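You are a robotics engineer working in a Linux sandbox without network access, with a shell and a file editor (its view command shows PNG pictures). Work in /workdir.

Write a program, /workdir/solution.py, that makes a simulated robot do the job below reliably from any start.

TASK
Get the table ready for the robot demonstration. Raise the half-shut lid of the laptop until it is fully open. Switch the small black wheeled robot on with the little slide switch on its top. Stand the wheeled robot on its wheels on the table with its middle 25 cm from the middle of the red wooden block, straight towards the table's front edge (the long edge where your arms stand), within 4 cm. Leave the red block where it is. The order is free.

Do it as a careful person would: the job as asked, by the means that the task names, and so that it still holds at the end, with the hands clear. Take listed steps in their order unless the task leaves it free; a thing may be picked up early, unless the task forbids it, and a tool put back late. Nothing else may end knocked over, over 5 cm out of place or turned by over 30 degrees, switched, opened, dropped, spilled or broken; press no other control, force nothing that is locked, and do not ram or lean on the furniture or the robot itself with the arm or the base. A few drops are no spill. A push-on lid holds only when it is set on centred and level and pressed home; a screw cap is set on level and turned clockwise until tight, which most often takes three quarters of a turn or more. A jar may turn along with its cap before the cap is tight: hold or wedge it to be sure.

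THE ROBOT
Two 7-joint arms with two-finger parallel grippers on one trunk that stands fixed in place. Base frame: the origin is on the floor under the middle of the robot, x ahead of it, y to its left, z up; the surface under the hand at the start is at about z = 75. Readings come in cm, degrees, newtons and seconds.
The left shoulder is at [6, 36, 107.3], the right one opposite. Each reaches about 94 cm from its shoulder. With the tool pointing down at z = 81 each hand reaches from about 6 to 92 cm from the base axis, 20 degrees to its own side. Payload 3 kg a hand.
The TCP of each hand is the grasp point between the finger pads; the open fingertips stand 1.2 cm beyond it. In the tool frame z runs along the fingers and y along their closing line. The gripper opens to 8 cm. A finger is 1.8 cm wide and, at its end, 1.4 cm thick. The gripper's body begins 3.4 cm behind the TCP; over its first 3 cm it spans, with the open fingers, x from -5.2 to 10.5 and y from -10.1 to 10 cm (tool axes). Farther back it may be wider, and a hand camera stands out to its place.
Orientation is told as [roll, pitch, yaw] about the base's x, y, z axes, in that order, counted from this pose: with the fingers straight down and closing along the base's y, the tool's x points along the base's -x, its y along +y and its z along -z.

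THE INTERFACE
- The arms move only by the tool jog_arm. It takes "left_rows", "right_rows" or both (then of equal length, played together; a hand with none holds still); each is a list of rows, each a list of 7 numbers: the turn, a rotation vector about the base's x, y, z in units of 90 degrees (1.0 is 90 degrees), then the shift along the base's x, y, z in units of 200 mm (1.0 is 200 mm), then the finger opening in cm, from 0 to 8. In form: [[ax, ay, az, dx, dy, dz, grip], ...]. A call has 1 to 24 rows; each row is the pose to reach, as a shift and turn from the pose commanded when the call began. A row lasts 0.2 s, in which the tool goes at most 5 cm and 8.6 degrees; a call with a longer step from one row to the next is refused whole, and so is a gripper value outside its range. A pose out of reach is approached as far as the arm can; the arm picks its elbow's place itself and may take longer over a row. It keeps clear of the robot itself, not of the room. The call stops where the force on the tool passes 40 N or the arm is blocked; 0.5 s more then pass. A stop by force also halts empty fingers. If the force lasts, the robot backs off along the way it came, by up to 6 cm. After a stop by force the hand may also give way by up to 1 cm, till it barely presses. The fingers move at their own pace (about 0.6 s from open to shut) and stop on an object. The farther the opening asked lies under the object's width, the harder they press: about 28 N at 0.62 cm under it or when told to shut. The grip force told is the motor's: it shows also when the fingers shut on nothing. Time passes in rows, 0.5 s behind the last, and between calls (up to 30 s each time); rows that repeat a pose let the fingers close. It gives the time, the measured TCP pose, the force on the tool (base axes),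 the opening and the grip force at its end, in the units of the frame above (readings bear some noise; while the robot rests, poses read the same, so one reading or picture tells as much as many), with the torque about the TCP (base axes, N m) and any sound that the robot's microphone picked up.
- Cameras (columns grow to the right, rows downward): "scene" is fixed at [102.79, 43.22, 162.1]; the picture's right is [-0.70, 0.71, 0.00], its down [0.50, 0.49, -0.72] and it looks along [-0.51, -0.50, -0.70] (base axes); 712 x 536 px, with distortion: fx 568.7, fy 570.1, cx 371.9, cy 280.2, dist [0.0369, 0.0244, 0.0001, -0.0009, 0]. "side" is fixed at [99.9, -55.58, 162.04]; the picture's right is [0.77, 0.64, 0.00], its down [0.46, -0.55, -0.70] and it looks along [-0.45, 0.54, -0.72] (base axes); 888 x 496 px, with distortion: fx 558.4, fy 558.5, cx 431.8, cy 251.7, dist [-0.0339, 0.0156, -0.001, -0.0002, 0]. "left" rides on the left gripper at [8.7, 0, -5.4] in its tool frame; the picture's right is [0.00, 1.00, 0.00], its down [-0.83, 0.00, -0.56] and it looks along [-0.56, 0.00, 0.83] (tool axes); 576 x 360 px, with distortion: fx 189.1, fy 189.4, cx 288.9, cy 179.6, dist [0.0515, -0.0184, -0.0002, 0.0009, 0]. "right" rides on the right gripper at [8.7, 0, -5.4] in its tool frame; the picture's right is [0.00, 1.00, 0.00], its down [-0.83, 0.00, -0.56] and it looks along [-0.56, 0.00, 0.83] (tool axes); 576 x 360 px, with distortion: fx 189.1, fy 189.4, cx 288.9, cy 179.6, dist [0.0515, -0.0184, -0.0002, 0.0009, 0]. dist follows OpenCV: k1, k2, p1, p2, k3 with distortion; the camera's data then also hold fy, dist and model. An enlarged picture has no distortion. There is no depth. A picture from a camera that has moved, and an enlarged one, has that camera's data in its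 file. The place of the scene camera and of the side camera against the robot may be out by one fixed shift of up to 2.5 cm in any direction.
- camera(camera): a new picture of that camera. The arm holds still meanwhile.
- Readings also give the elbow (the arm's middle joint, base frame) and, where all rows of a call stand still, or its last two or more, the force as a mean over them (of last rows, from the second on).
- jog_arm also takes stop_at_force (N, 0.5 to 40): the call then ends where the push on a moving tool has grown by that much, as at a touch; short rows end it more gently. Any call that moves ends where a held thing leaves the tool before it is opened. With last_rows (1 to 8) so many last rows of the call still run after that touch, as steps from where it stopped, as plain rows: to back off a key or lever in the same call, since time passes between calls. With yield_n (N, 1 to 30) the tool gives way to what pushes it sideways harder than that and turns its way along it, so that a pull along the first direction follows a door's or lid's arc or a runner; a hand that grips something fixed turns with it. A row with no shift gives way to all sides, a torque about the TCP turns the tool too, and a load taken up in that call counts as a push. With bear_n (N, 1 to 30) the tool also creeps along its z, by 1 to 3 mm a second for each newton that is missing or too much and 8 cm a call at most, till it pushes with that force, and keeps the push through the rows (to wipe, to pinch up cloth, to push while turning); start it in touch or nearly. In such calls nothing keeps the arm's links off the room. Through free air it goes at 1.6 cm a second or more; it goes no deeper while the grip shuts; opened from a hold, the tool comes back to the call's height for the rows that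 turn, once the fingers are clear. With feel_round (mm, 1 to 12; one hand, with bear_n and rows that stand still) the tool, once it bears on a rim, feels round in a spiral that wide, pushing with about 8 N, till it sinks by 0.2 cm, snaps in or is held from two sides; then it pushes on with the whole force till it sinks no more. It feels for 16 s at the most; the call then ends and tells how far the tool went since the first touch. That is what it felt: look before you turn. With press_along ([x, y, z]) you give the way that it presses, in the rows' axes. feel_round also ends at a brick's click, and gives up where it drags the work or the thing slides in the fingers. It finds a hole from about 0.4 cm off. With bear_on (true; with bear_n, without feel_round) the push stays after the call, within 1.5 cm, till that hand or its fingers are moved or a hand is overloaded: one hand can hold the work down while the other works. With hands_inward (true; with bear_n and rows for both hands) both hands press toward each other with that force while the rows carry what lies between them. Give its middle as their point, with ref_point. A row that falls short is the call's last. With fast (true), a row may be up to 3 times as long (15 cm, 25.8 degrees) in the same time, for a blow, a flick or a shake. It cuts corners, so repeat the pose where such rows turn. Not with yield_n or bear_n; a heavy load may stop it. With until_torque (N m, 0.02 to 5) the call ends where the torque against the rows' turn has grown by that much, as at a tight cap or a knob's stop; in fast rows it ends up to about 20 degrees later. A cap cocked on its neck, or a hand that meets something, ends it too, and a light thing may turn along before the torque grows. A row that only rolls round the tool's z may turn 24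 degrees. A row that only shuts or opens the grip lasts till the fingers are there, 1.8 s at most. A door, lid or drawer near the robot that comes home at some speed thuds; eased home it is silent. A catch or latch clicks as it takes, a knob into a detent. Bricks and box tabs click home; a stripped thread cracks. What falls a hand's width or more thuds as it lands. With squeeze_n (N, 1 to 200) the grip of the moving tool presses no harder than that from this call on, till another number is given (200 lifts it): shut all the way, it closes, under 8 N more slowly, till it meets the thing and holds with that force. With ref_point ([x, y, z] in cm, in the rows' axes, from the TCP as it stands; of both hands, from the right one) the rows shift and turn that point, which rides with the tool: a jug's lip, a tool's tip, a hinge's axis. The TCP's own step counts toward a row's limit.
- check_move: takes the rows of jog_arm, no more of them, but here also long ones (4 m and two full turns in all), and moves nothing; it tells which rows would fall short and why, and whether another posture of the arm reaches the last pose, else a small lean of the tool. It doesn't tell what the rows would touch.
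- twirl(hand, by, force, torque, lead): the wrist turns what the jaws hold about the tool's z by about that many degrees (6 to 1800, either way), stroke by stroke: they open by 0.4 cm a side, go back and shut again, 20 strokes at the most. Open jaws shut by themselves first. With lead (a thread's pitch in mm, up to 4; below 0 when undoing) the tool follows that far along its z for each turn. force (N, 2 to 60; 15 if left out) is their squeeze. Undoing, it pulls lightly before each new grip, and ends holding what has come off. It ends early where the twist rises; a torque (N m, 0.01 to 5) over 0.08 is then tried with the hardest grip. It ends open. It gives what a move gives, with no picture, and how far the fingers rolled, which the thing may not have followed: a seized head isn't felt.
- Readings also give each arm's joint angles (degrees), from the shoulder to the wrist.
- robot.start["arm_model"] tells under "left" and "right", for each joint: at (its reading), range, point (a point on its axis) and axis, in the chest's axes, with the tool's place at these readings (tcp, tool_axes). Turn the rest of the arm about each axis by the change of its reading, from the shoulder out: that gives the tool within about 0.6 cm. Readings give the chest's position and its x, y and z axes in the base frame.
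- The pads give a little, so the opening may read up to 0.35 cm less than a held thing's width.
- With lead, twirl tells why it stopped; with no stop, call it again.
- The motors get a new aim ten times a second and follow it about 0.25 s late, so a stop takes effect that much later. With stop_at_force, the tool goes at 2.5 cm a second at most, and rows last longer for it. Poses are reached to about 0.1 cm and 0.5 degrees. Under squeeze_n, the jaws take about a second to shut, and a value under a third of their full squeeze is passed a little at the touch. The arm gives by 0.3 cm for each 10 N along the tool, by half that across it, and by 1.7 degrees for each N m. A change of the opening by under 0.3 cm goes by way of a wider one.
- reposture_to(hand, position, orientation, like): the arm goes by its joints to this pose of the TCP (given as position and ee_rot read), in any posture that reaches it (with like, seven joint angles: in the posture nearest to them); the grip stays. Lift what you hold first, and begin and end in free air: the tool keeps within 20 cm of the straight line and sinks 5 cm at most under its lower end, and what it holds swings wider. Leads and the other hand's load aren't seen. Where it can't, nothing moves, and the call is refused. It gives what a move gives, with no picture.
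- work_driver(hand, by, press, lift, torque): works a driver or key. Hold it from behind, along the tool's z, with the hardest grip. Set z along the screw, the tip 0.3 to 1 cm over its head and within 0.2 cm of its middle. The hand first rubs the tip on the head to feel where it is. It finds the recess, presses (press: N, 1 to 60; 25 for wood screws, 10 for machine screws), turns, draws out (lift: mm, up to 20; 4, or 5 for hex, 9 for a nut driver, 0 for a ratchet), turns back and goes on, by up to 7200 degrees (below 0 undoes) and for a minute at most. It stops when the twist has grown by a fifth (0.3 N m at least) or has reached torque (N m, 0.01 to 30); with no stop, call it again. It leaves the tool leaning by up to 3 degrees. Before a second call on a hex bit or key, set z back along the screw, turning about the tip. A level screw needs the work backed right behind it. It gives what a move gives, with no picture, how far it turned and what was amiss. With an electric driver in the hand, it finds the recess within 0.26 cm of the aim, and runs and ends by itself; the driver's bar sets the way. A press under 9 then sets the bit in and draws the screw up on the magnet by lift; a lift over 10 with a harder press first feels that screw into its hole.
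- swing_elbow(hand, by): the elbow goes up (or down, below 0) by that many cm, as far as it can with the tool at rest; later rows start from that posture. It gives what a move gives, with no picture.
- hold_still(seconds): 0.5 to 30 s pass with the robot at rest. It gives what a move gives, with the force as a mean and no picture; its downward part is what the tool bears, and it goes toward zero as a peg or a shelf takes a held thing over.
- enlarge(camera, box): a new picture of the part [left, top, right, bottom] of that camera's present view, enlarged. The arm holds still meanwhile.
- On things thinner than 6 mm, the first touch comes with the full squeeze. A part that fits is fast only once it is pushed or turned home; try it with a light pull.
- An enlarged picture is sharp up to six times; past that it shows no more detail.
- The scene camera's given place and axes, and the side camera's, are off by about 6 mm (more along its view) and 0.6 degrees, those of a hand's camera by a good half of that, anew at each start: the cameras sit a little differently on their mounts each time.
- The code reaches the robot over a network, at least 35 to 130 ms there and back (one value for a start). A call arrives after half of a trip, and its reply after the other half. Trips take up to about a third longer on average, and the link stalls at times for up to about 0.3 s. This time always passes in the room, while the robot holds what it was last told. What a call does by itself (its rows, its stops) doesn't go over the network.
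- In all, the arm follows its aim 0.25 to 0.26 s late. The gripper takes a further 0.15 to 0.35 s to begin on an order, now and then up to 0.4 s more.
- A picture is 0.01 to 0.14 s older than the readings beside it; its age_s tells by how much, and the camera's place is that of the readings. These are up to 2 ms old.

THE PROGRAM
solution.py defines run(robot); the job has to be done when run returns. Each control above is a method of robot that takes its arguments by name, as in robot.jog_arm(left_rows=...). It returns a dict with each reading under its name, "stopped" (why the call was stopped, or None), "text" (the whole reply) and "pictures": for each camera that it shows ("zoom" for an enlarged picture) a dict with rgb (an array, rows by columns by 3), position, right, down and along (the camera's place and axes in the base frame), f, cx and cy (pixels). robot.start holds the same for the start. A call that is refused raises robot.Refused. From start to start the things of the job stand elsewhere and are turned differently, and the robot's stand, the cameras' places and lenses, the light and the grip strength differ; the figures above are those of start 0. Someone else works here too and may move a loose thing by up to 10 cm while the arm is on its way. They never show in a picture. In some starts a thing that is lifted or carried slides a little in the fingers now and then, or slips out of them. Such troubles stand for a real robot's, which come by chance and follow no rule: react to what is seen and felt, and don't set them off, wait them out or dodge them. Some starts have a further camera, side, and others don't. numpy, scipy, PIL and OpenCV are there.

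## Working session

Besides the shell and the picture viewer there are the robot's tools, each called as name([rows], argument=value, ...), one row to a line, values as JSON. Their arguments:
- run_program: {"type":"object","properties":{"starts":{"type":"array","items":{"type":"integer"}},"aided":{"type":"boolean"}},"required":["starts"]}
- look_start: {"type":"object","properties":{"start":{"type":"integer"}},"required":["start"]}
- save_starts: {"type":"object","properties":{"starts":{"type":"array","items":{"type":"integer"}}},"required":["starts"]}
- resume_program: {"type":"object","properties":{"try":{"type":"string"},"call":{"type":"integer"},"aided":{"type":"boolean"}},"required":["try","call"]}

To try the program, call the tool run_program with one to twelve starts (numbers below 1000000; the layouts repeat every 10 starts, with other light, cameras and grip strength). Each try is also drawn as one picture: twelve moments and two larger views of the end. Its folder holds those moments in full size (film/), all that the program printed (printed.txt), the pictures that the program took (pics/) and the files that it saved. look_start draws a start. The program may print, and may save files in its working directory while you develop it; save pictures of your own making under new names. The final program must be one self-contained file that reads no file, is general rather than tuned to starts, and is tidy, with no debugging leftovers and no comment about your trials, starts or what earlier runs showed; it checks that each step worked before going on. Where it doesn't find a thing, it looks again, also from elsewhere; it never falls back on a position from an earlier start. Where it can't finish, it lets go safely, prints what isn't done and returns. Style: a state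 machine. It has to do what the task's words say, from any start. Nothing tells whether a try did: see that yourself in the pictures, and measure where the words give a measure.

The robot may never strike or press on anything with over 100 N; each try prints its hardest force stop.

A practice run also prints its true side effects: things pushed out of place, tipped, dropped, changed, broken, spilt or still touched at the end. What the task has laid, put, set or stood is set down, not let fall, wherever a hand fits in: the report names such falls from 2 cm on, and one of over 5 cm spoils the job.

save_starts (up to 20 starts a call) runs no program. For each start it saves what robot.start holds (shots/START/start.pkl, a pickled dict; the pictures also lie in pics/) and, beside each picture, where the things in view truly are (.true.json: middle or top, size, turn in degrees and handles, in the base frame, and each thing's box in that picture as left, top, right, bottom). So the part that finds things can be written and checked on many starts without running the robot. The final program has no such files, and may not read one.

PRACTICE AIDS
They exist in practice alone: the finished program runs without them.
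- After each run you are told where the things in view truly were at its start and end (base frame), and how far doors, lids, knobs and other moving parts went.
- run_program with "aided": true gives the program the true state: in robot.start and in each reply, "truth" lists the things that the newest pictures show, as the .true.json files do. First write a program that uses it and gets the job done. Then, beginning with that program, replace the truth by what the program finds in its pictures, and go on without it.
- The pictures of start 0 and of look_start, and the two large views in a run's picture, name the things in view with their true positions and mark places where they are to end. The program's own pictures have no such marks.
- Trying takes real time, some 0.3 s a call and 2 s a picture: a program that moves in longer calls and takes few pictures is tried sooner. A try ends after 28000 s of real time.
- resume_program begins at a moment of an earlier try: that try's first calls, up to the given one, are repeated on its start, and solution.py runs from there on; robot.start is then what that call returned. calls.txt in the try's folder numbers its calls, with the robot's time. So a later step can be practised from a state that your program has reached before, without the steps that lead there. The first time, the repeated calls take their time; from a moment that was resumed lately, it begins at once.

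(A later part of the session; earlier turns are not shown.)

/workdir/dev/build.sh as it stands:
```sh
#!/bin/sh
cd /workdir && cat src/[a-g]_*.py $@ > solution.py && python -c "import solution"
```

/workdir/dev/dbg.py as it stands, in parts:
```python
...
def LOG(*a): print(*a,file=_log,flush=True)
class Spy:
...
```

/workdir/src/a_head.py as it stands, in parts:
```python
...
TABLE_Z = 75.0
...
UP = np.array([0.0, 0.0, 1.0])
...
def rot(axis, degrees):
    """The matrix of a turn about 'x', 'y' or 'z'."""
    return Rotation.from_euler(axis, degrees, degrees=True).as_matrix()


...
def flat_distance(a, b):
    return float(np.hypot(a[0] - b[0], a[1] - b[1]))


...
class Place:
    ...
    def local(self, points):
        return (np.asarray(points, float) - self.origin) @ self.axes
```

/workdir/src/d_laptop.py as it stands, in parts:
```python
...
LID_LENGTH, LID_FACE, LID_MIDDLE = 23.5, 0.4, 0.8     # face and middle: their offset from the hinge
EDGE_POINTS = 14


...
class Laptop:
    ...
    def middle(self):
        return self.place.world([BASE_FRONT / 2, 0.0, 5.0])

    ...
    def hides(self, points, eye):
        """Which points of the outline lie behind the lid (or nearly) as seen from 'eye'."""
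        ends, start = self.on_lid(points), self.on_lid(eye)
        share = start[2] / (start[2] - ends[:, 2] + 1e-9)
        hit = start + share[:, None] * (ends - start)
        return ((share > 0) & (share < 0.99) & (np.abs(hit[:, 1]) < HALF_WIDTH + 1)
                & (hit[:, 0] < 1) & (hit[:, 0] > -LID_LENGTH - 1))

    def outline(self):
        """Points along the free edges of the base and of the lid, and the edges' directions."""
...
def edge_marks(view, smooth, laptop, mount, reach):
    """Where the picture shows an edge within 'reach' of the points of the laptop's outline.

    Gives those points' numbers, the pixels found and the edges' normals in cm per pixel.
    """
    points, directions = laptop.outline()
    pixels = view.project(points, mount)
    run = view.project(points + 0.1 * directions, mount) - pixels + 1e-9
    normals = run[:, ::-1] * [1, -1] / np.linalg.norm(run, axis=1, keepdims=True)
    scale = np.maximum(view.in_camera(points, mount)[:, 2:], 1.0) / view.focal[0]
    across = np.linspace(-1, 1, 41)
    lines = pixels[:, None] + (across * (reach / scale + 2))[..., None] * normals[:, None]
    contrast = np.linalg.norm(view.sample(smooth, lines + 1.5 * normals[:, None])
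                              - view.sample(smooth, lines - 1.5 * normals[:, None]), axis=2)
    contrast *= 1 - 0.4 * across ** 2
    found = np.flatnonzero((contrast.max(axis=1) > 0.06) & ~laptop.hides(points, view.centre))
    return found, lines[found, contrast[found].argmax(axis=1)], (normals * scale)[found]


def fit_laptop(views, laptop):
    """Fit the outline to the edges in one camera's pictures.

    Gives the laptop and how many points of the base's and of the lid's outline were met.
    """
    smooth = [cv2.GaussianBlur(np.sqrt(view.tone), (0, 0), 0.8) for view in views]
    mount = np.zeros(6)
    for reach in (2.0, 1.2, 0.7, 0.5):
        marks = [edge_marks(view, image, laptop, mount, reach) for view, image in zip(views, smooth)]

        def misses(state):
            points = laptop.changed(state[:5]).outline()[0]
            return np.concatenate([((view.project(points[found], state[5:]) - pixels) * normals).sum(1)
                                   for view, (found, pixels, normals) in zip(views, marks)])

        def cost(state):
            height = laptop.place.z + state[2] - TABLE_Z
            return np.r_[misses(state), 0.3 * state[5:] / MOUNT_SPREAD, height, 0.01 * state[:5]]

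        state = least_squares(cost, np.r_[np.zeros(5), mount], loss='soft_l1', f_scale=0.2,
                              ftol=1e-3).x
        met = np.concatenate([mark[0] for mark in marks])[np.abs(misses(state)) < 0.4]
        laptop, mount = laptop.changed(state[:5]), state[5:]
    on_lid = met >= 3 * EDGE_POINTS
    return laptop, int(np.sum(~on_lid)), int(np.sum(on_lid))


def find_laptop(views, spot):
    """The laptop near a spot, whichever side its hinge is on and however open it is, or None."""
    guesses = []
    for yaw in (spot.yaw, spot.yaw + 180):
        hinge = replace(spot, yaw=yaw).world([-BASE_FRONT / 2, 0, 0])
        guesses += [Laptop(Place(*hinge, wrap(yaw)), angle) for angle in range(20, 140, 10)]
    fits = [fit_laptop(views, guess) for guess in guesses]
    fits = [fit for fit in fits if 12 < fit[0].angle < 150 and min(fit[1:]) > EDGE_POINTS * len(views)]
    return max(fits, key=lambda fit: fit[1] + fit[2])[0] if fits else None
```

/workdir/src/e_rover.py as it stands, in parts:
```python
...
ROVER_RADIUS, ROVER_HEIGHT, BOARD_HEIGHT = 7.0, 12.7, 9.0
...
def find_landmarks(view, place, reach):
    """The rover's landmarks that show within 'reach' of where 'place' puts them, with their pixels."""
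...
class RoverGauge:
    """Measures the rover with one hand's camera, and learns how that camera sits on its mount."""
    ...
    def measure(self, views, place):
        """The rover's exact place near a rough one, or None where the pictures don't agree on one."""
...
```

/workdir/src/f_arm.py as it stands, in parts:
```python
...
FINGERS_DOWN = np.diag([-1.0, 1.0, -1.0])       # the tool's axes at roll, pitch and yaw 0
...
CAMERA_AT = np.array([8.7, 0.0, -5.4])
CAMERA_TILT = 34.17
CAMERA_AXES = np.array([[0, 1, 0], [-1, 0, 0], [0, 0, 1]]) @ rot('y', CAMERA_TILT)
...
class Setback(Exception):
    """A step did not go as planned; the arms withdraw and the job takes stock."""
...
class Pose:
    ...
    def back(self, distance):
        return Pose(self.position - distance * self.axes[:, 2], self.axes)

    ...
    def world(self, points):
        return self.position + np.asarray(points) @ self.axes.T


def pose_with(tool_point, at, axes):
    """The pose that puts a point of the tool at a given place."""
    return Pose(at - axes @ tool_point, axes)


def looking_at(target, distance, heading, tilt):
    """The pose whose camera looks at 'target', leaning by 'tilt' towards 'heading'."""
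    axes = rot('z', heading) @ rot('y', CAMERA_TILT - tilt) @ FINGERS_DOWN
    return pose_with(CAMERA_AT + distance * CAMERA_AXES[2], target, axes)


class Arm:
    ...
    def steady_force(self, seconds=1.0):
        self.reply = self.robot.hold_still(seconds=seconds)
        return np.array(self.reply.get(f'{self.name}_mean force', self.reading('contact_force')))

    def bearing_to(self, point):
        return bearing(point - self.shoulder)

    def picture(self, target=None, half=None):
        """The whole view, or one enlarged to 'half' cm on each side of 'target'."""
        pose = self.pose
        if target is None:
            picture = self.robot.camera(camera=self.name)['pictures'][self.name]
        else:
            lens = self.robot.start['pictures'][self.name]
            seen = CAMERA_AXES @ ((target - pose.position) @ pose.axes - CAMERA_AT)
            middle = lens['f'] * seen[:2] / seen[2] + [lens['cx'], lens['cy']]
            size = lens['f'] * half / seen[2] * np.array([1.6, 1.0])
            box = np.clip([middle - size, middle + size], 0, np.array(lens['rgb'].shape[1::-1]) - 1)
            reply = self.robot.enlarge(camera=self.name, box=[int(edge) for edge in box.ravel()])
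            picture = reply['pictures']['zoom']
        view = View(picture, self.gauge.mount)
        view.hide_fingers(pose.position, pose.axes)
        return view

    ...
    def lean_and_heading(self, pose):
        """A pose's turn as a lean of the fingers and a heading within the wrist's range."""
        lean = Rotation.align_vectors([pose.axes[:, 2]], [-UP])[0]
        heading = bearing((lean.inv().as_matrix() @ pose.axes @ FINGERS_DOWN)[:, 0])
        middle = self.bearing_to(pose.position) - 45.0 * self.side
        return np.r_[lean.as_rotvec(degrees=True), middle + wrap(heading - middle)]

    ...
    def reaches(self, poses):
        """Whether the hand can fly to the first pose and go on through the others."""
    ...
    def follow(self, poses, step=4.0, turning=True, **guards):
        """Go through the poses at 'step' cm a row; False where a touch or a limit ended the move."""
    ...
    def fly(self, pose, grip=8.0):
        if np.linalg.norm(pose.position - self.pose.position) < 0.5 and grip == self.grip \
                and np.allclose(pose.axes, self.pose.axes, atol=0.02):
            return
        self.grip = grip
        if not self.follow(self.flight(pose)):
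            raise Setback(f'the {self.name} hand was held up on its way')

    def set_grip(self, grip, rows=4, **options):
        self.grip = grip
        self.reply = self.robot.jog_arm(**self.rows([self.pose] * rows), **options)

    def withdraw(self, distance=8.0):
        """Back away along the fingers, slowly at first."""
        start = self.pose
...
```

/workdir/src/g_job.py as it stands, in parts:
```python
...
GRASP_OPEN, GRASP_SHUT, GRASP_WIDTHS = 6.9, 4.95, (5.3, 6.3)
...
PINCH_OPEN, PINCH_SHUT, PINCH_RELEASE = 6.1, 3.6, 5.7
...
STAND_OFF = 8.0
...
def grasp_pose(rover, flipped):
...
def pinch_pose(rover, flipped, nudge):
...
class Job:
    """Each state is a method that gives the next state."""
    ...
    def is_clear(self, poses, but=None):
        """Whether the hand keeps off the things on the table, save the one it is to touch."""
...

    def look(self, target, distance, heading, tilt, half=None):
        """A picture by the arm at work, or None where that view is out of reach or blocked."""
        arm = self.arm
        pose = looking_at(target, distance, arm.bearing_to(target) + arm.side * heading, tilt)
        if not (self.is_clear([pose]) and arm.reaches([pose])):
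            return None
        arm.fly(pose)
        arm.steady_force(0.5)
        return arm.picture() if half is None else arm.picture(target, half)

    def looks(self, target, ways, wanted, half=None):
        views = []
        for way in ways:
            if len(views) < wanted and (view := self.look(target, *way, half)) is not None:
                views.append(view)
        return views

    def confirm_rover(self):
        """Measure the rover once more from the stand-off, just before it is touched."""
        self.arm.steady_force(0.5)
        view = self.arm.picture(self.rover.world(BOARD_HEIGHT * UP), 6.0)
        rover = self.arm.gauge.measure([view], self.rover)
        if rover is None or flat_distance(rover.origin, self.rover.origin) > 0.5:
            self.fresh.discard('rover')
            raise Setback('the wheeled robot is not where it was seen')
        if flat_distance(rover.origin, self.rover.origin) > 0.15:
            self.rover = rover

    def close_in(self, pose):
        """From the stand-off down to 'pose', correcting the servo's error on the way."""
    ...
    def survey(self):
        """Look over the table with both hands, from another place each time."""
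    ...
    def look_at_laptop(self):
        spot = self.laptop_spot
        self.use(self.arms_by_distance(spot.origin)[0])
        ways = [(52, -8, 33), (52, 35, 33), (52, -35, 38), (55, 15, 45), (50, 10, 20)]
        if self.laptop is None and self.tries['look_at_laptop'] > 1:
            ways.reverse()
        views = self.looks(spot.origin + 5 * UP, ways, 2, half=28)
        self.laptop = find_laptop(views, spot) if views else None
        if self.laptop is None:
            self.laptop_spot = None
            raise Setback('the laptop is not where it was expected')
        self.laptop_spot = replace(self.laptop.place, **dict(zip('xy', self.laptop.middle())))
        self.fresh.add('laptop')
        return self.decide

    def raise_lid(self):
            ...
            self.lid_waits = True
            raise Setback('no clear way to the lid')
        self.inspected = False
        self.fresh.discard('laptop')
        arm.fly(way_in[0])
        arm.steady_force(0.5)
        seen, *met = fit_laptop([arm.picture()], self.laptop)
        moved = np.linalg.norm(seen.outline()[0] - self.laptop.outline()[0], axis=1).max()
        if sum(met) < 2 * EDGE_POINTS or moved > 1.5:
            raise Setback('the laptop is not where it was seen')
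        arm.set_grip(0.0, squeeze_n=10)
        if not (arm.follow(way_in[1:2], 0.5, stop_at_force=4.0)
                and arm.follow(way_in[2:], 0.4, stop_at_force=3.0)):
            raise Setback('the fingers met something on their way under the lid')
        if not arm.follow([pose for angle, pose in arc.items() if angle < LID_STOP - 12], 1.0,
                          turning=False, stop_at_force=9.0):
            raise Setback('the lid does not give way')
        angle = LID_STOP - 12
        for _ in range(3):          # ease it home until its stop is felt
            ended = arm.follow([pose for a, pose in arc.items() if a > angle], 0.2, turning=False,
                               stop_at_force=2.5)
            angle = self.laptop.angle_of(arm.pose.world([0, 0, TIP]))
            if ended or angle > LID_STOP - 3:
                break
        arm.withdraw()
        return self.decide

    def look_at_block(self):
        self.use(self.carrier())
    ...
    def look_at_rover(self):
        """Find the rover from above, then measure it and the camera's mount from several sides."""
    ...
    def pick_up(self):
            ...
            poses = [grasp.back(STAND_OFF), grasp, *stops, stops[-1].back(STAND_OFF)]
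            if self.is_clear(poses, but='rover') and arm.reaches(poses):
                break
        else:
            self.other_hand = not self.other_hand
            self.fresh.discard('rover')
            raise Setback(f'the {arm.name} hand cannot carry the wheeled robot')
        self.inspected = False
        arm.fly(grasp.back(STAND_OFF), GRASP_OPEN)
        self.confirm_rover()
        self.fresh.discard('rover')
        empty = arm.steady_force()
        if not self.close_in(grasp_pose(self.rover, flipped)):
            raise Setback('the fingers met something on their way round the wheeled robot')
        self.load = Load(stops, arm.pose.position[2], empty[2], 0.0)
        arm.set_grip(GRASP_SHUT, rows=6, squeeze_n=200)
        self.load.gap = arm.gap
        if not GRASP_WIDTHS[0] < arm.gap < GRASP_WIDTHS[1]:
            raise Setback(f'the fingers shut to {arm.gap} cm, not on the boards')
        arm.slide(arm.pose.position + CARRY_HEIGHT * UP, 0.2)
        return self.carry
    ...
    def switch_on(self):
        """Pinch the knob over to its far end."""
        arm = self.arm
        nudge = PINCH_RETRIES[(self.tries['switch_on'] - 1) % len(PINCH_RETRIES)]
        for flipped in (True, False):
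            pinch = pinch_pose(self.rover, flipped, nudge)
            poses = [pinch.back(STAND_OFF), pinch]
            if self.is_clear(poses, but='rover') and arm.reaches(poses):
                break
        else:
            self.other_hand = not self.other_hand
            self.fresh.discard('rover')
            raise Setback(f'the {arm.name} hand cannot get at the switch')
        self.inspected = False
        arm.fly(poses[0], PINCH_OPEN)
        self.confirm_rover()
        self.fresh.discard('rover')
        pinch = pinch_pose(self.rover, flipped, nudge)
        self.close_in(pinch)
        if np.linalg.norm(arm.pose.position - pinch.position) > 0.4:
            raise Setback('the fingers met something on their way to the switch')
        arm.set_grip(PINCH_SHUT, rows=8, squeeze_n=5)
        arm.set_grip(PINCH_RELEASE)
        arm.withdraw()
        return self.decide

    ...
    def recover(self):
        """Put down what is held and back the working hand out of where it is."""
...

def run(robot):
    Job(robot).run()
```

View /workdir/dev/a.png

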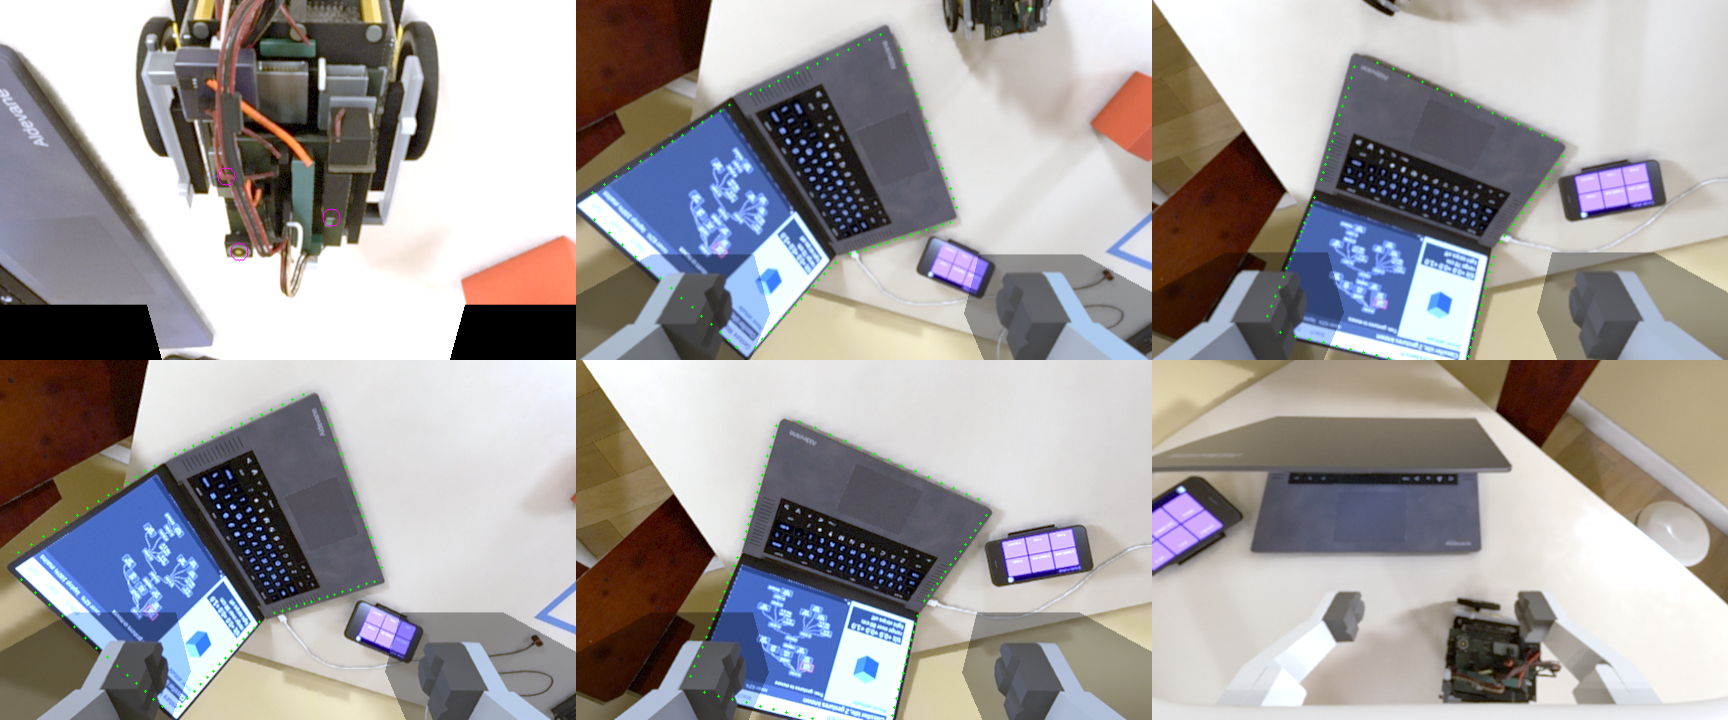

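```bash
cd /workdir && python - <<'E'
s=open('src/d_laptop.py').read()
s=s.replace('''    Gives those points' numbers, the pixels found and the edges' normals in cm per pixel.
''','''    Gives those points' numbers, the pixels found, the edges' normals in cm per pixel,
    and which points are in sight at all.
''')
s=s.replace('''    found = np.flatnonzero((contrast.max(axis=1) > 0.06) & ~laptop.hides(points, view.centre))
    return found, lines[found, contrast[found].argmax(axis=1)], (normals * scale)[found]
''','''    in_sight = np.isfinite(contrast).all(axis=1) & ~laptop.hides(points, view.centre)
    found = np.flatnonzero(in_sight & (contrast.max(axis=1) > 0.06))
    return found, lines[found, contrast[found].argmax(axis=1)], (normals * scale)[found], in_sight
''')
s=s.replace('''    Gives the laptop and how many points of the base's and of the lid's outline were met.
''','''    Gives the laptop and its support: how many more points of the outline were met than
    missed, for each picture, on the base or on the lid, whichever is less.
''')
s=s.replace("for view, (found, pixels, normals) in zip(views, marks)])","for view, (found, pixels, normals, _) in zip(views, marks)])")
s=s.replace('''    on_lid = met >= 3 * EDGE_POINTS
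    return laptop, int(np.sum(~on_lid)), int(np.sum(on_lid))
''','''    votes = 2 * np.bincount(met, minlength=6 * EDGE_POINTS) - sum(mark[3] * 1 for mark in marks)
    return laptop, votes.reshape(2, -1).sum(axis=1).min() / len(views)
''')
s=s.replace('''    fits = [fit for fit in fits if 12 < fit[0].angle < 150 and min(fit[1:]) > EDGE_POINTS * len(views)]
    return max(fits, key=lambda fit: fit[1] + fit[2])[0] if fits else None
''','''    fits = [fit for fit in fits if 12 < fit[0].angle < 150 and fit[1] >= GOOD_SUPPORT]
    return max(fits, key=lambda fit: fit[1])[0] if fits else None
''')
s=s.replace("EDGE_POINTS = 14\n","EDGE_POINTS, GOOD_SUPPORT = 14, 10\n")
open('src/d_laptop.py','w').write(s)

s=open('src/f_arm.py').read()
s=s.replace('''def looking_at(target, distance, heading, tilt):
    """The pose whose camera looks at 'target', leaning by 'tilt' towards 'heading'."""
    axes = rot('z', heading) @ rot('y', CAMERA_TILT - tilt) @ FINGERS_DOWN
    return pose_with(CAMERA_AT + distance * CAMERA_AXES[2], target, axes)
''','''def looking_at(target, distance, heading, tilt, beyond=0.0):
    """The pose whose camera sees 'target' along a line that leans by 'tilt' towards 'heading'.

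    The camera aims 'beyond' degrees farther, which keeps a large thing clear of the fingers.
    """
    sight = rot('z', heading) @ rot('y', -tilt) @ -UP
    axes = rot('z', heading) @ rot('y', CAMERA_TILT - tilt - beyond) @ FINGERS_DOWN
    return pose_with(CAMERA_AT, target - distance * sight, axes)
''')
open('src/f_arm.py','w').write(s)

s=open('src/g_job.py').read()
s=s.replace('''    def look(self, target, distance, heading, tilt, half=None):
        """A picture by the arm at work, or None where that view is out of reach or blocked."""
        arm = self.arm
        pose = looking_at(target, distance, arm.bearing_to(target) + arm.side * heading, tilt)
        if not (self.is_clear([pose]) and arm.reaches([pose])):
            return None
        arm.fly(pose)
        arm.steady_force(0.5)
        return arm.picture() if half is None else arm.picture(target, half)

    def looks(self, target, ways, wanted, half=None):
        views = []
        for way in ways:
            if len(views) < wanted and (view := self.look(target, *way, half)) is not None:
                views.append(view)
        return views

    def confirm_rover(self):
        """Measure the rover once more from the stand-off, just before it is touched."""
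        self.arm.steady_force(0.5)
        view = self.arm.picture(self.rover.world(BOARD_HEIGHT * UP), 6.0)
        rover = self.arm.gauge.measure([view], self.rover)
        if rover is None or flat_distance(rover.origin, self.rover.origin) > 0.5:
            self.fresh.discard('rover')
            raise Setback('the wheeled robot is not where it was seen')
        if flat_distance(rover.origin, self.rover.origin) > 0.15:
            self.rover = rover
''','''    def looks(self, target, ways, wanted, half=None, beyond=0.0):
        """Pictures by the arm at work, in the first of the ways that are clear and in reach.

        A way is a distance, a heading (counted outwards from the arm's own) and a tilt.
        """
        arm, views = self.arm, []
        for distance, heading, tilt in ways:
            pose = looking_at(target, distance, arm.bearing_to(target) + arm.side * heading, tilt, beyond)
            if len(views) < wanted and self.is_clear([pose]) and arm.reaches([pose]):
                arm.fly(pose)
                views.append(arm.picture(target, half))
        return views

    def come_up_to(self, pose, grip):
        """Go to the stand-off of a pose at the rover, with a last look at it on the way."""
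        arm, top = self.arm, self.rover.world(BOARD_HEIGHT * UP)
        heading = arm.bearing_to(top) - arm.lean_and_heading(pose)[3]
        views = self.looks(top, [(21, -arm.side * heading, tilt) for tilt in (14, 24, 4, 34)], 1, 6.0)
        rover = arm.gauge.measure(views, self.rover) if views else None
        self.fresh.discard('rover')
        if rover is None or flat_distance(rover.origin, self.rover.origin) > 0.3:
            raise Setback('the wheeled robot is not where it was seen')
        arm.grip = grip
        if not arm.follow([pose.back(STAND_OFF)], 2.0):
            raise Setback('the hand was held up above the wheeled robot')
''')
s=s.replace('''        ways = [(52, -8, 33), (52, 35, 33), (52, -35, 38), (55, 15, 45), (50, 10, 20)]''','''        ways = [(52, -8, 33), (52, 35, 33), (52, -35, 38), (55, 15, 45), (50, 10, 20)]''')
s=s.replace("views = self.looks(spot.origin + 5 * UP, ways, 2, half=28)","""middle = spot.origin if self.laptop is None else self.laptop.outline()[0].mean(axis=0)
        views = self.looks(np.r_[middle[:2], TABLE_Z + 7], ways, 2, half=29, beyond=16)""")
s=s.replace('''        arm.steady_force(0.5)
        seen, *met = fit_laptop([arm.picture()], self.laptop)''','''        seen, support = fit_laptop([arm.picture()], self.laptop)''')
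s=s.replace("if sum(met) < 2 * EDGE_POINTS or moved > 1.5:","if support < GOOD_SUPPORT / 2 or moved > 1.5:")
s=s.replace("arm.set_grip(0.0, squeeze_n=10)","arm.set_grip(0.0, squeeze_n=200)")
s=s.replace('''        arm.withdraw()
        return self.decide

    def look_at_block''','''        self.laptop = replace(self.laptop, angle=angle)
        arm.withdraw()
        return self.decide

    def look_at_block''')
s=s.replace('''        arm.fly(grasp.back(STAND_OFF), GRASP_OPEN)
        self.confirm_rover()
        self.fresh.discard('rover')
        empty = arm.steady_force()
        if not self.close_in(grasp_pose(self.rover, flipped)):''','''        self.come_up_to(grasp, GRASP_OPEN)
        empty = arm.steady_force()
        if not self.close_in(grasp):''')
s=s.replace('''        arm.fly(poses[0], PINCH_OPEN)
        self.confirm_rover()
        self.fresh.discard('rover')
        pinch = pinch_pose(self.rover, flipped, nudge)
''','''        self.come_up_to(pinch, PINCH_OPEN)
''')
open('src/g_job.py','w').write(s)
s=open('src/f_arm.py').read()
s=s.replace('''        pose = self.pose
        if target is None:''','''        self.steady_force(0.5)
        pose = self.pose
        if half is None:''')
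open('src/f_arm.py','w').write(s)
s=open('dev/dbg.py').read()
s=s.replace("def run(robot):","""_fl=fit_laptop; _FL=[]
def fit_laptop(v,l):
    r=_fl(v,l); _FL.append((round(float(r[1]),1),round(r[0].angle),round(r[0].place.yaw)))
    if len(v)==1: LOG('  -> confirm',_FL.pop(),np.linalg.norm(r[0].outline()[0]-l.outline()[0],axis=1).max())
    elif len(_FL)==24: LOG('  -> fits',sorted(set(_FL))[::-1][:5]); _FL.clear()
    return r
_ms=RoverGauge.measure
def _ms2(self,views,place):
    r=_ms(self,views,place); LOG('  -> measure',len(views),r and (place.local(r.origin),round(r.yaw-place.yaw,2)),[len(find_landmarks(v,r or place,.5)) for v in views]); return r
RoverGauge.measure=_ms2
def run(robot):""")
open('dev/dbg.py','w').write(s)
E
dev/build.sh dev/dbg.py
```

```text
(no output)
```

run_program(starts=[0,1,3])

```text
start 0: the program ran to its end; ended at 268 s after 182 calls; force stops 0; side effects: none; picture: runs/014_start0/film.png
truly, at the start (base frame, cm): laptop lid middle [85.7, -15.3, 83.4], turned to 35.0 degrees (shut 0.0, open 105.0); wheeled robot middle [54.0, -9.7, 81.4], turned -140.0 degrees; table middle [69.5, 40.0, 37.5], turned -90.0 degrees; obstacle block middle [58.8, 18.3, 79.5], turned 0.0 degrees; right robot wheel middle [58.8, -12.5, 77.9], turned to -0.0 degrees (shut 0.0, open 360.0); left robot wheel middle [52.1, -4.4, 77.9], turned to -0.0 degrees (shut 0.0, open 360.0); right arrow key middle [75.7, -23.5, 76.2], slid to -0.0 (shut 0.0, open 0.2)
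truly, at the end (base frame, cm): laptop lid middle [98.7, -27.1, 84.6], turned to 130.0 degrees (shut 0.0, open 105.0); robot power switch middle [35.4, 16.9, 84.6], slid to 0.7 (shut 0.0, open 0.7); wheeled robot middle [33.8, 18.0, 81.4], turned -142.0 degrees; table middle [69.5, 40.0, 37.5], turned -90.0 degrees
truly, parts that move: laptop lid turns from 0 (shut) to 105 (open) degrees: 35 at the start, 35 to 130 on the way, 130 at the end; right robot wheel turns from 0 (shut) to 360 (open) degrees: -0 at the start, -1.5 to 2 on the way, -1.5 at the end; left robot wheel turns from 0 (shut) to 360 (open) degrees: -0 at the start, -0.2 to 3 on the way, -0.2 at the end; right arrow key slides from 0 (shut) to 2 (open) mm: -0 at the start, -0 to -0 on the way, -0 at the end; trackpad slides from 0 (shut) to 1 (open) mm: -0 at the start, -0 to -0 on the way, -0 at the end; up arrow key slides from 0 (shut) to 2 (open) mm: -0 at the start, -0 to -0 on the way, -0 at the end; down arrow key slides from 0 (shut) to 2 (open) mm: -0 at the start, -0 to -0 on the way, -0 at the end; left arrow key slides from 0 (shut) to 2 (open) mm: -0 at the start, -0 to -0 on the way, -0 at the end
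The table is ready.

start 1: the program ran to its end; ended at 282 s after 187 calls; force stops 0; side effects: none; picture: runs/014_start1/film.png
truly, at the start (base frame, cm): laptop lid middle [85.7, -20.3, 83.4], turned to 35.0 degrees (shut 0.0, open 105.0); robot power switch middle [55.1, -16.2, 84.6], slid to 0.0 (shut 0.0, open 0.7); wheeled robot middle [54.0, -14.7, 81.4], turned -140.0 degrees; table middle [69.5, 35.0, 37.5], turned -90.0 degrees; obstacle block middle [59.8, 22.3, 79.5], turned 0.0 degrees; right robot wheel middle [58.8, -17.5, 77.9], turned to -0.0 degrees (shut 0.0, open 360.0); right arrow key middle [75.7, -28.5, 76.2], slid to -0.0 (shut 0.0, open 0.2); down arrow key middle [77.0, -27.1, 76.2], slid to -0.0 (shut 0.0, open 0.2); second shift key middle [77.9, -28.9, 76.2], slid to -0.0 (shut 0.0, open 0.2); enter key middle [79.0, -30.6, 76.2], slid to -0.0 (shut 0.0, open 0.2); left robot wheel middle [52.1, -9.4, 77.9], turned to -0.0 degrees (shut 0.0, open 360.0); backslash key middle [79.9, -32.4, 76.2], slid to -0.0 (shut 0.0, open 0.2)
truly, at the end (base frame, cm): laptop lid middle [98.7, -32.1, 84.6], turned to 130.0 degrees (shut 0.0, open 105.0); robot power switch middle [37.2, 21.4, 84.6], slid to 0.7 (shut 0.0, open 0.7); wheeled robot middle [35.6, 22.5, 81.4], turned -141.0 degrees; table middle [69.5, 35.0, 37.5], turned -90.0 degrees
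truly, parts that move: laptop lid turns from 0 (shut) to 105 (open) degrees: 35 at the start, 35 to 130 on the way, 130 at the end; robot power switch slides from 0 (shut) to 7 (open) mm: 0 at the start, 0 to 7 on the way, 7 at the end; right robot wheel turns from 0 (shut) to 360 (open) degrees: -0 at the start, -2.3 to 0.5 on the way, -2.3 at the end; right arrow key slides from 0 (shut) to 2 (open) mm: -0 at the start, -0 to -0 on the way, -0 at the end; down arrow key slides from 0 (shut) to 2 (open) mm: -0 at the start, -0 to -0 on the way, -0 at the end; second shift key slides from 0 (shut) to 2 (open) mm: -0 at the start, -0 to -0 on the way, -0 at the end; enter key slides from 0 (shut) to 2 (open) mm: -0 at the start, -0 to -0 on the way, -0 at the end; left robot wheel turns from 0 (shut) to 360 (open) degrees: -0 at the start, -0.6 to 1.1 on the way, -0.6 at the end
The table is ready.

start 3: the program ran to its end; ended at 296 s after 184 calls; force stops 0; side effects: none; picture: runs/014_start3/film.png
truly, at the start (base frame, cm): laptop lid middle [85.7, -15.3, 83.4], turned to 35.0 degrees (shut 0.0, open 105.0); wheeled robot middle [54.0, -9.7, 81.4], turned -140.0 degrees; table middle [69.5, 40.0, 37.5], turned -90.0 degrees; obstacle block middle [56.6, 27.1, 79.5], turned 0.0 degrees; right robot wheel middle [58.8, -12.5, 77.9], turned to -0.0 degrees (shut 0.0, open 360.0); left robot wheel middle [52.1, -4.4, 77.9], turned to -0.0 degrees (shut 0.0, open 360.0); right arrow key middle [75.7, -23.5, 76.2], slid to -0.0 (shut 0.0, open 0.2); down arrow key middle [77.0, -22.1, 76.2], slid to -0.0 (shut 0.0, open 0.2)
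truly, at the end (base frame, cm): laptop lid middle [98.7, -27.1, 84.6], turned to 130.0 degrees (shut 0.0, open 105.0); robot power switch middle [33.8, 27.1, 84.6], slid to 0.7 (shut 0.0, open 0.7); wheeled robot middle [31.9, 26.7, 81.4], turned -97.0 degrees; table middle [69.5, 40.0, 37.5], turned -90.0 degrees
truly, parts that move: laptop lid turns from 0 (shut) to 105 (open) degrees: 35 at the start, 35 to 130 on the way, 130 at the end; right robot wheel turns from 0 (shut) to 360 (open) degrees: -0 at the start, -5 to 1 on the way, -5 at the end; left robot wheel turns from 0 (shut) to 360 (open) degrees: -0 at the start, -3.1 to 0.4 on the way, -3.1 at the end; right arrow key slides from 0 (shut) to 2 (open) mm: -0 at the start, -0 to -0 on the way, -0 at the end; down arrow key slides from 0 (shut) to 2 (open) mm: -0 at the start, -0 to -0 on the way, -0 at the end; trackpad slides from 0 (shut) to 1 (open) mm: -0 at the start, -0 to -0 on the way, -0 at the end; up arrow key slides from 0 (shut) to 2 (open) mm: -0 at the start, -0 to -0 on the way, -0 at the end; left arrow key slides from 0 (shut) to 2 (open) mm: -0 at the start, -0 to -0 on the way, -0 at the end
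The table is ready.
```

```bash
cd /workdir && for s in 0 3; do grep -v -e ' jog ' -e ' hol ' -e enlarge -e ' camera ' runs/014_start$s/trace.txt | cut -c1-200; echo; done; sed -n '/== pick_up/,/== look_at_rover/p' runs/014_start0/trace.txt | cut -c1-200 | awk 'NR<16 || NR>38'
```

```text
== survey 0
  ->  (array([22.,  0.,  0.]), array([-1., -0., -0.])) [58.65 18.42 79.5 ] Place(x=np.float64(83.5), y=np.float64(-13.5), z=75.0, yaw=140) [Place(x=np.float64(53.5), y=np.float64(-9.0), z=75.0, yaw=0.
== look_at_laptop 12
  -> fits [(28.0, 35, -42), (4.0, 91, 138), (0.0, 18, 137), (-2.5, 81, 136), (-3.0, 11, -44)]
  -> laptop [ 92.69 -20.92  75.07] -42.4 35.1
== raise_lid 21
  -> confirm (28.0, 34, -43) 0.7298370365257077
== look_at_laptop 36
  -> fits [(25.5, 134, -42), (25.0, 134, -42), (4.0, 67, -42), (3.0, 118, 128), (1.0, 109, -43)]
  -> laptop [ 92.16 -20.7   75.06] -42.3 134.1
== look_at_block 45
    46 check right 4 right hand would fall short: row 2, 3, 4 (row 2: the arm is stretched; short by 0.6 cm and 1.0 degrees; no clear posture reaches the last pose from here)
    47 check right 5 right hand would fall short: row 4, 5 (row 4: the arm is stretched; short by 7.1 cm and 25.0 degrees; no clear posture reaches the last pose from here; it does with the tool turne
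  -> block [59.2  18.19 79.5 ]
== look_at_rover 51
  -> measure 4 (array([-0.24,  0.64, -0.  ]), np.float64(-1.75)) [3, 3, 2, 3]
  -> rover [53.99 -9.69 75.  ] 40.25 False [ 0.    0.39  0.47 -0.16  0.33  0.08]
== pick_up 70
    71 check right 10 right hand would fall short: row 5, 6, 9, 10 (row 5: joint 7 at its end (1 is at the shoulder); short by 0.2 cm and 51.0 degrees; another posture of the arm reaches the last pose
  -> measure 1 (array([ 0.  ,  0.01, -0.  ]), np.float64(-0.23)) [3]
  -> tips [0.58 0.31 8.1 ]
== set_down 109
== look_at_rover 118
  -> measure 1 (array([-0.13,  0.13, -0.  ]), np.float64(-2.14)) [3]
  -> measure 4 (array([-0.19,  0.1 ,  0.01]), np.float64(-1.69)) [3, 3, 2, 3]
  -> rover [34.   18.15 75.01] 40.31 False [-0.06  0.35  0.44 -0.25  0.52 -0.06]
== switch_on 138
  -> measure 1 (array([ 0.02, -0.  , -0.  ]), np.float64(-0.02)) [2]
  -> corner [-0.79 -1.88  9.79]
== look_at_rover 152
    153 check right 7 right hand would fall short: row 6, 7 (row 6: the arm would meet the robot's body; short by 0.6 cm and 100.0 degrees; another posture of the arm reaches the last pose)
  -> measure 1 (array([0.03, 0.25, 0.01]), np.float64(-0.22)) [3]
  -> rover [33.77 18.02 75.01] 38.78 True [-0.06  0.35  0.44 -0.25  0.52 -0.06]
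== inspect 160
== look_at_laptop 160
  -> fits [(23.0, 134, -42), (22.0, 134, -42), (4.0, 67, -42), (3.0, 109, -43), (2.0, 13, -43)]
  -> laptop [ 92.06 -20.94  75.05] -42.3 133.9
== look_at_block 168
    169 check right 4 right hand would fall short: row 2, 3, 4 (row 2: the arm is stretched; short by 0.5 cm and 1.0 degrees; no clear posture reaches the last pose from here)
    170 check right 5 right hand would fall short: row 4, 5 (row 4: the arm is stretched; short by 7.4 cm and 27.0 degrees; no clear posture reaches the last pose from here; it does with the tool turn
  -> block [59.52 18.97 79.5 ]
== look_at_rover 174
  -> measure 1 (array([-0.01,  0.15,  0.01]), np.float64(-0.1)) [3]
  -> rover [33.8  18.01 75.01] 38.9 True [-0.06  0.35  0.44 -0.25  0.52 -0.06]
== finish 180

== survey 0
  ->  (array([22.5,  0.2,  0. ]), array([-1.  , -0.01, -0.  ])) [57.28 27.97 79.5 ] Place(x=np.float64(84.5), y=np.float64(-13.5), z=75.0, yaw=136) [Place(x=np.float64(55.0), y=np.float64(-9.0), z=75.
== look_at_laptop 12
  -> fits [(27.0, 35, -42), (1.5, 90, 137), (1.0, 80, 135), (0.0, 13, 136), (-3.0, 65, -43)]
  -> laptop [ 92.97 -20.95  75.22] -42.2 35.1
== raise_lid 21
  -> confirm (28.0, 35, -43) 1.0842227484251887
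== look_at_laptop 35
  -> fits [(24.5, 134, -42), (24.0, 134, -42), (5.0, 109, -43), (4.0, 20, -44), (3.5, 49, 136)]
  -> laptop [ 92.17 -21.06  75.05] -42.2 134.3
== look_at_block 44
  -> block [57.09 27.19 79.5 ]
== look_at_rover 49
  -> measure 4 (array([-0.25,  0.3 ,  0.04]), np.float64(-1.67)) [3, 3, 2, 3]
  -> rover [54.01 -9.65 75.04] 40.33 False [-0.38  0.05 -0.54 -0.13  0.24 -0.02]
== pick_up 69
    70 check left 9 left hand would fall short: row 8, 9 (row 8: joint 4 at its end (1 is at the shoulder); short by 1.0 cm and 0.0 degrees; another posture of the arm reaches the last pose)
    71 check left 7 left hand would fall short: row 6, 7 (row 6: joint 4 at its end (1 is at the shoulder); short by 0.3 cm and 0.0 degrees; another posture of the arm reaches the last pose)
  -> measure 1 (array([-0.02,  0.01,  0.  ]), np.float64(-0.28)) [3]
  -> tips [0.66 0.26 7.99]
== set_down 116
== look_at_rover 123
  -> measure 1 (array([-0.19,  0.07,  0.04]), np.float64(-1.87)) [3]
  -> measure 4 (array([-0.2 ,  0.05,  0.01]), np.float64(-1.54)) [3, 2, 2, 3]
  -> rover [32.04 27.1  75.01] 85.46 False [-0.4   0.03 -0.52 -0.16  0.28 -0.05]
== switch_on 142
  -> measure 1 (array([ 0.01, -0.  , -0.  ]), np.float64(-0.02)) [2]
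  -> corner [-0.92 -1.76  9.85]
== look_at_rover 156
  -> measure 1 (array([-0.24,  0.1 ,  0.01]), np.float64(-0.36)) [3]
  -> rover [31.98 26.77 75.01] 83.64 True [-0.4   0.03 -0.52 -0.16  0.28 -0.05]
== inspect 163
== look_at_laptop 163
  -> fits [(21.0, 134, -42), (20.0, 135, -42), (19.0, 134, -42), (5.0, 109, -44), (3.5, 44, 137)]
  -> laptop [ 92.44 -20.86  75.05] -42.1 134.5
== look_at_block 172
  -> block [57.25 27.01 79.5 ]
== look_at_rover 177
  -> measure 1 (array([-0.12,  0.11,  0.01]), np.float64(-0.37)) [3]
  -> rover [31.98 26.79 75.01] 83.63 True [-0.4   0.03 -0.52 -0.16  0.28 -0.05]
== finish 183

== pick_up 70
    71 check right 10 right hand would fall short: row 5, 6, 9, 10 (row 5: joint 7 at its end (1 is at the shoulder); short by 0.2 cm and 51.0 degrees; another posture of the arm reaches the last pose
    74 114.2 jog r 22  [54.82, -8.88, 96.47] [0.3, 20.2, 40.3] F [-0.3, -0.2, 0.1] gap 7.97 0.0 
    75 115.2 hol r 0 {'seconds': 0.5} [54.84, -8.9, 96.47] [0.3, 20.1, 40.2] F [0.18, -0.02, 0.16] gap 7.97 0.0 
    76 enlarge {'camera': 'right', 'box': [202, 126, 373, 233]}
  -> measure 1 (array([ 0.  ,  0.01, -0.  ]), np.float64(-0.23)) [3]
    77 117.2 jog r 6  [52.06, -10.73, 91.57] [-0.2, -18.0, 40.3] F [0.2, -0.4, -0.3] gap 6.9 0.0 
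    78 118.7 hol r 0 {'seconds': 1.0} [52.04, -10.71, 91.55] [-0.2, -17.8, 40.2] F [-0.13, -0.02, 0.02] gap 6.9 0.0 
    79 120.0 jog r 4  [52.84, -10.15, 88.32] [-0.1, -18.2, 40.3] F [-0.5, -1.0, -0.2] gap 6.9 0.1 
    80 121.4 jog r 4 {'stop_at_force': 3.0} [53.36, -9.88, 87.1] [-0.1, -18.2, 40.2] F [-0.7, -0.1, 0.1] gap 6.9 0.1 
    81 123.7 jog r 9 {'stop_at_force': 3.0} [53.84, -9.57, 84.93] [-0.1, -18.2, 40.2] F [-0.6, 0.5, -0.7] gap 6.9 0.1 
    82 125.9 jog r 8 {'stop_at_force': 3.0} [53.95, -9.32, 84.24] [-0.1, -18.2, 40.2] F [0.3, -0.2, -0.5] gap 6.9 0.1 
  -> tips [0.58 0.31 8.1 ]
    83 128.0 jog r 6 {'squeeze_n': 200} [54.03, -9.29, 84.23] [-0.1, -17.7, 40.2] F [0.33, -0.52, -0.22] gap 5.66 27.9 
    84 129.6 jog r 5  [53.94, -9.42, 85.27] [-0.1, -17.6, 40.2] F [-0.1, -0.5, -3.3] gap 5.66 27.4 
    108 164.4 jog r 6 {'stop_at_force': 6.0} [34.24, 18.48, 85.19] [-0.1, -18.0, 40.3] F [-0.1, -0.1, -3.6] gap 5.66 28.0 
    109 165.5 hol r 0 {'seconds': 0.6} [34.25, 18.47, 85.19] [-0.1, -18.0, 40.2] F [0.0, -0.18, -4.39] gap 5.66 28.0 
== set_down 109
    110 166.7 hol r 0 {'seconds': 0.6} [34.25, 18.47, 85.18] [-0.1, -18.0, 40.2] F [0.05, -0.26, -4.21] gap 5.66 28.1 
    111 170.0 jog r 14 {'stop_at_force': 3.0} [34.05, 18.53, 84.43] [-0.1, -18.0, 40.2] F [0.5, 0.3, -4.4] gap 5.66 27.9 
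    112 171.1 hol r 0 {'seconds': 0.6} [34.05, 18.53, 84.43] [-0.1, -18.0, 40.2] F [-0.15, 0.14, -4.3] gap 5.66 27.5 
    113 172.3 jog r 3 {'stop_at_force': 3.0} [34.07, 18.54, 84.39] [-0.1, -18.0, 40.2] F [0.2, -0.8, -4.2] gap 5.66 26.9 
    114 173.4 hol r 0 {'seconds': 0.6} [34.07, 18.54, 84.4] [-0.1, -18.0, 40.2] F [-0.08, 0.02, -4.39] gap 5.66 27.9 
    115 175.0 jog r 3 {'stop_at_force': 3.0} [34.12, 18.56, 84.28] [-0.1, -18.0, 40.2] F [0.0, 0.9, -3.4] gap 5.66 27.8 STOP stopped in row 3 (right hand): the force on the tool changed by as much as 
    116 176.9 jog r 5  [33.97, 18.55, 84.27] [-0.1, -18.0, 40.2] F [0.29, -0.23, -0.51] gap 6.85 0.0 
    117 178.7 jog r 6  [33.73, 18.12, 86.31] [-0.1, -18.0, 40.2] F [-0.7, 0.1, 0.0] gap 6.85 0.0 
    118 179.8 jog r 3  [31.89, 17.03, 91.74] [-0.1, -18.0, 40.2] F [0.7, 0.4, -0.3] gap 6.85 0.0 
== look_at_rover 118
```

```bash
cd /workdir && cat > dev/x_pinch.py <<'E'

def run(robot):
    global PINCH_RETRIES
    s=Spy(robot); J=s.job=Job(s); J.tries['survey']=1; J.survey(); J.block=None; J.look_at_rover()
    T={t['name']:t for t in robot.start['truth']}
    key=round(T['obstacle block']['centre'][0],1)
    series={58.8:[(0,0,.45),(0,0,.35),(0,0,.25),(0,0,.15)],59.8:[(0,-.7,0),(0,-.55,0),(0,-.4,0),(0,-.25,0)],56.4:[(0,0,-.4),(0,0,-.25)],56.6:[(0,.4,0),(0,.25,0)],
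      61.8:[(.4,0,0),(.3,0,0),(.2,0,0)],62.2:[(-.45,0,0),(-.3,0,0)]}.get(key,[(0,-.3,-.3),(0,-.2,-.2)])
    for n in series:
        PINCH_RETRIES=np.array([n]); J.tries['switch_on']=1; r0=J.rover
        try: J.switch_on()
        except Setback as e: print(e); J.recover()
        J.look_at_rover(); LOG('  -> RESULT',n,J.switched_on,r0.local(J.rover.origin),round(J.rover.yaw-r0.yaw,1))
        if J.switched_on: break
E
dev/build.sh dev/dbg.py dev/x_pinch.py
```

```text
(no output)
```

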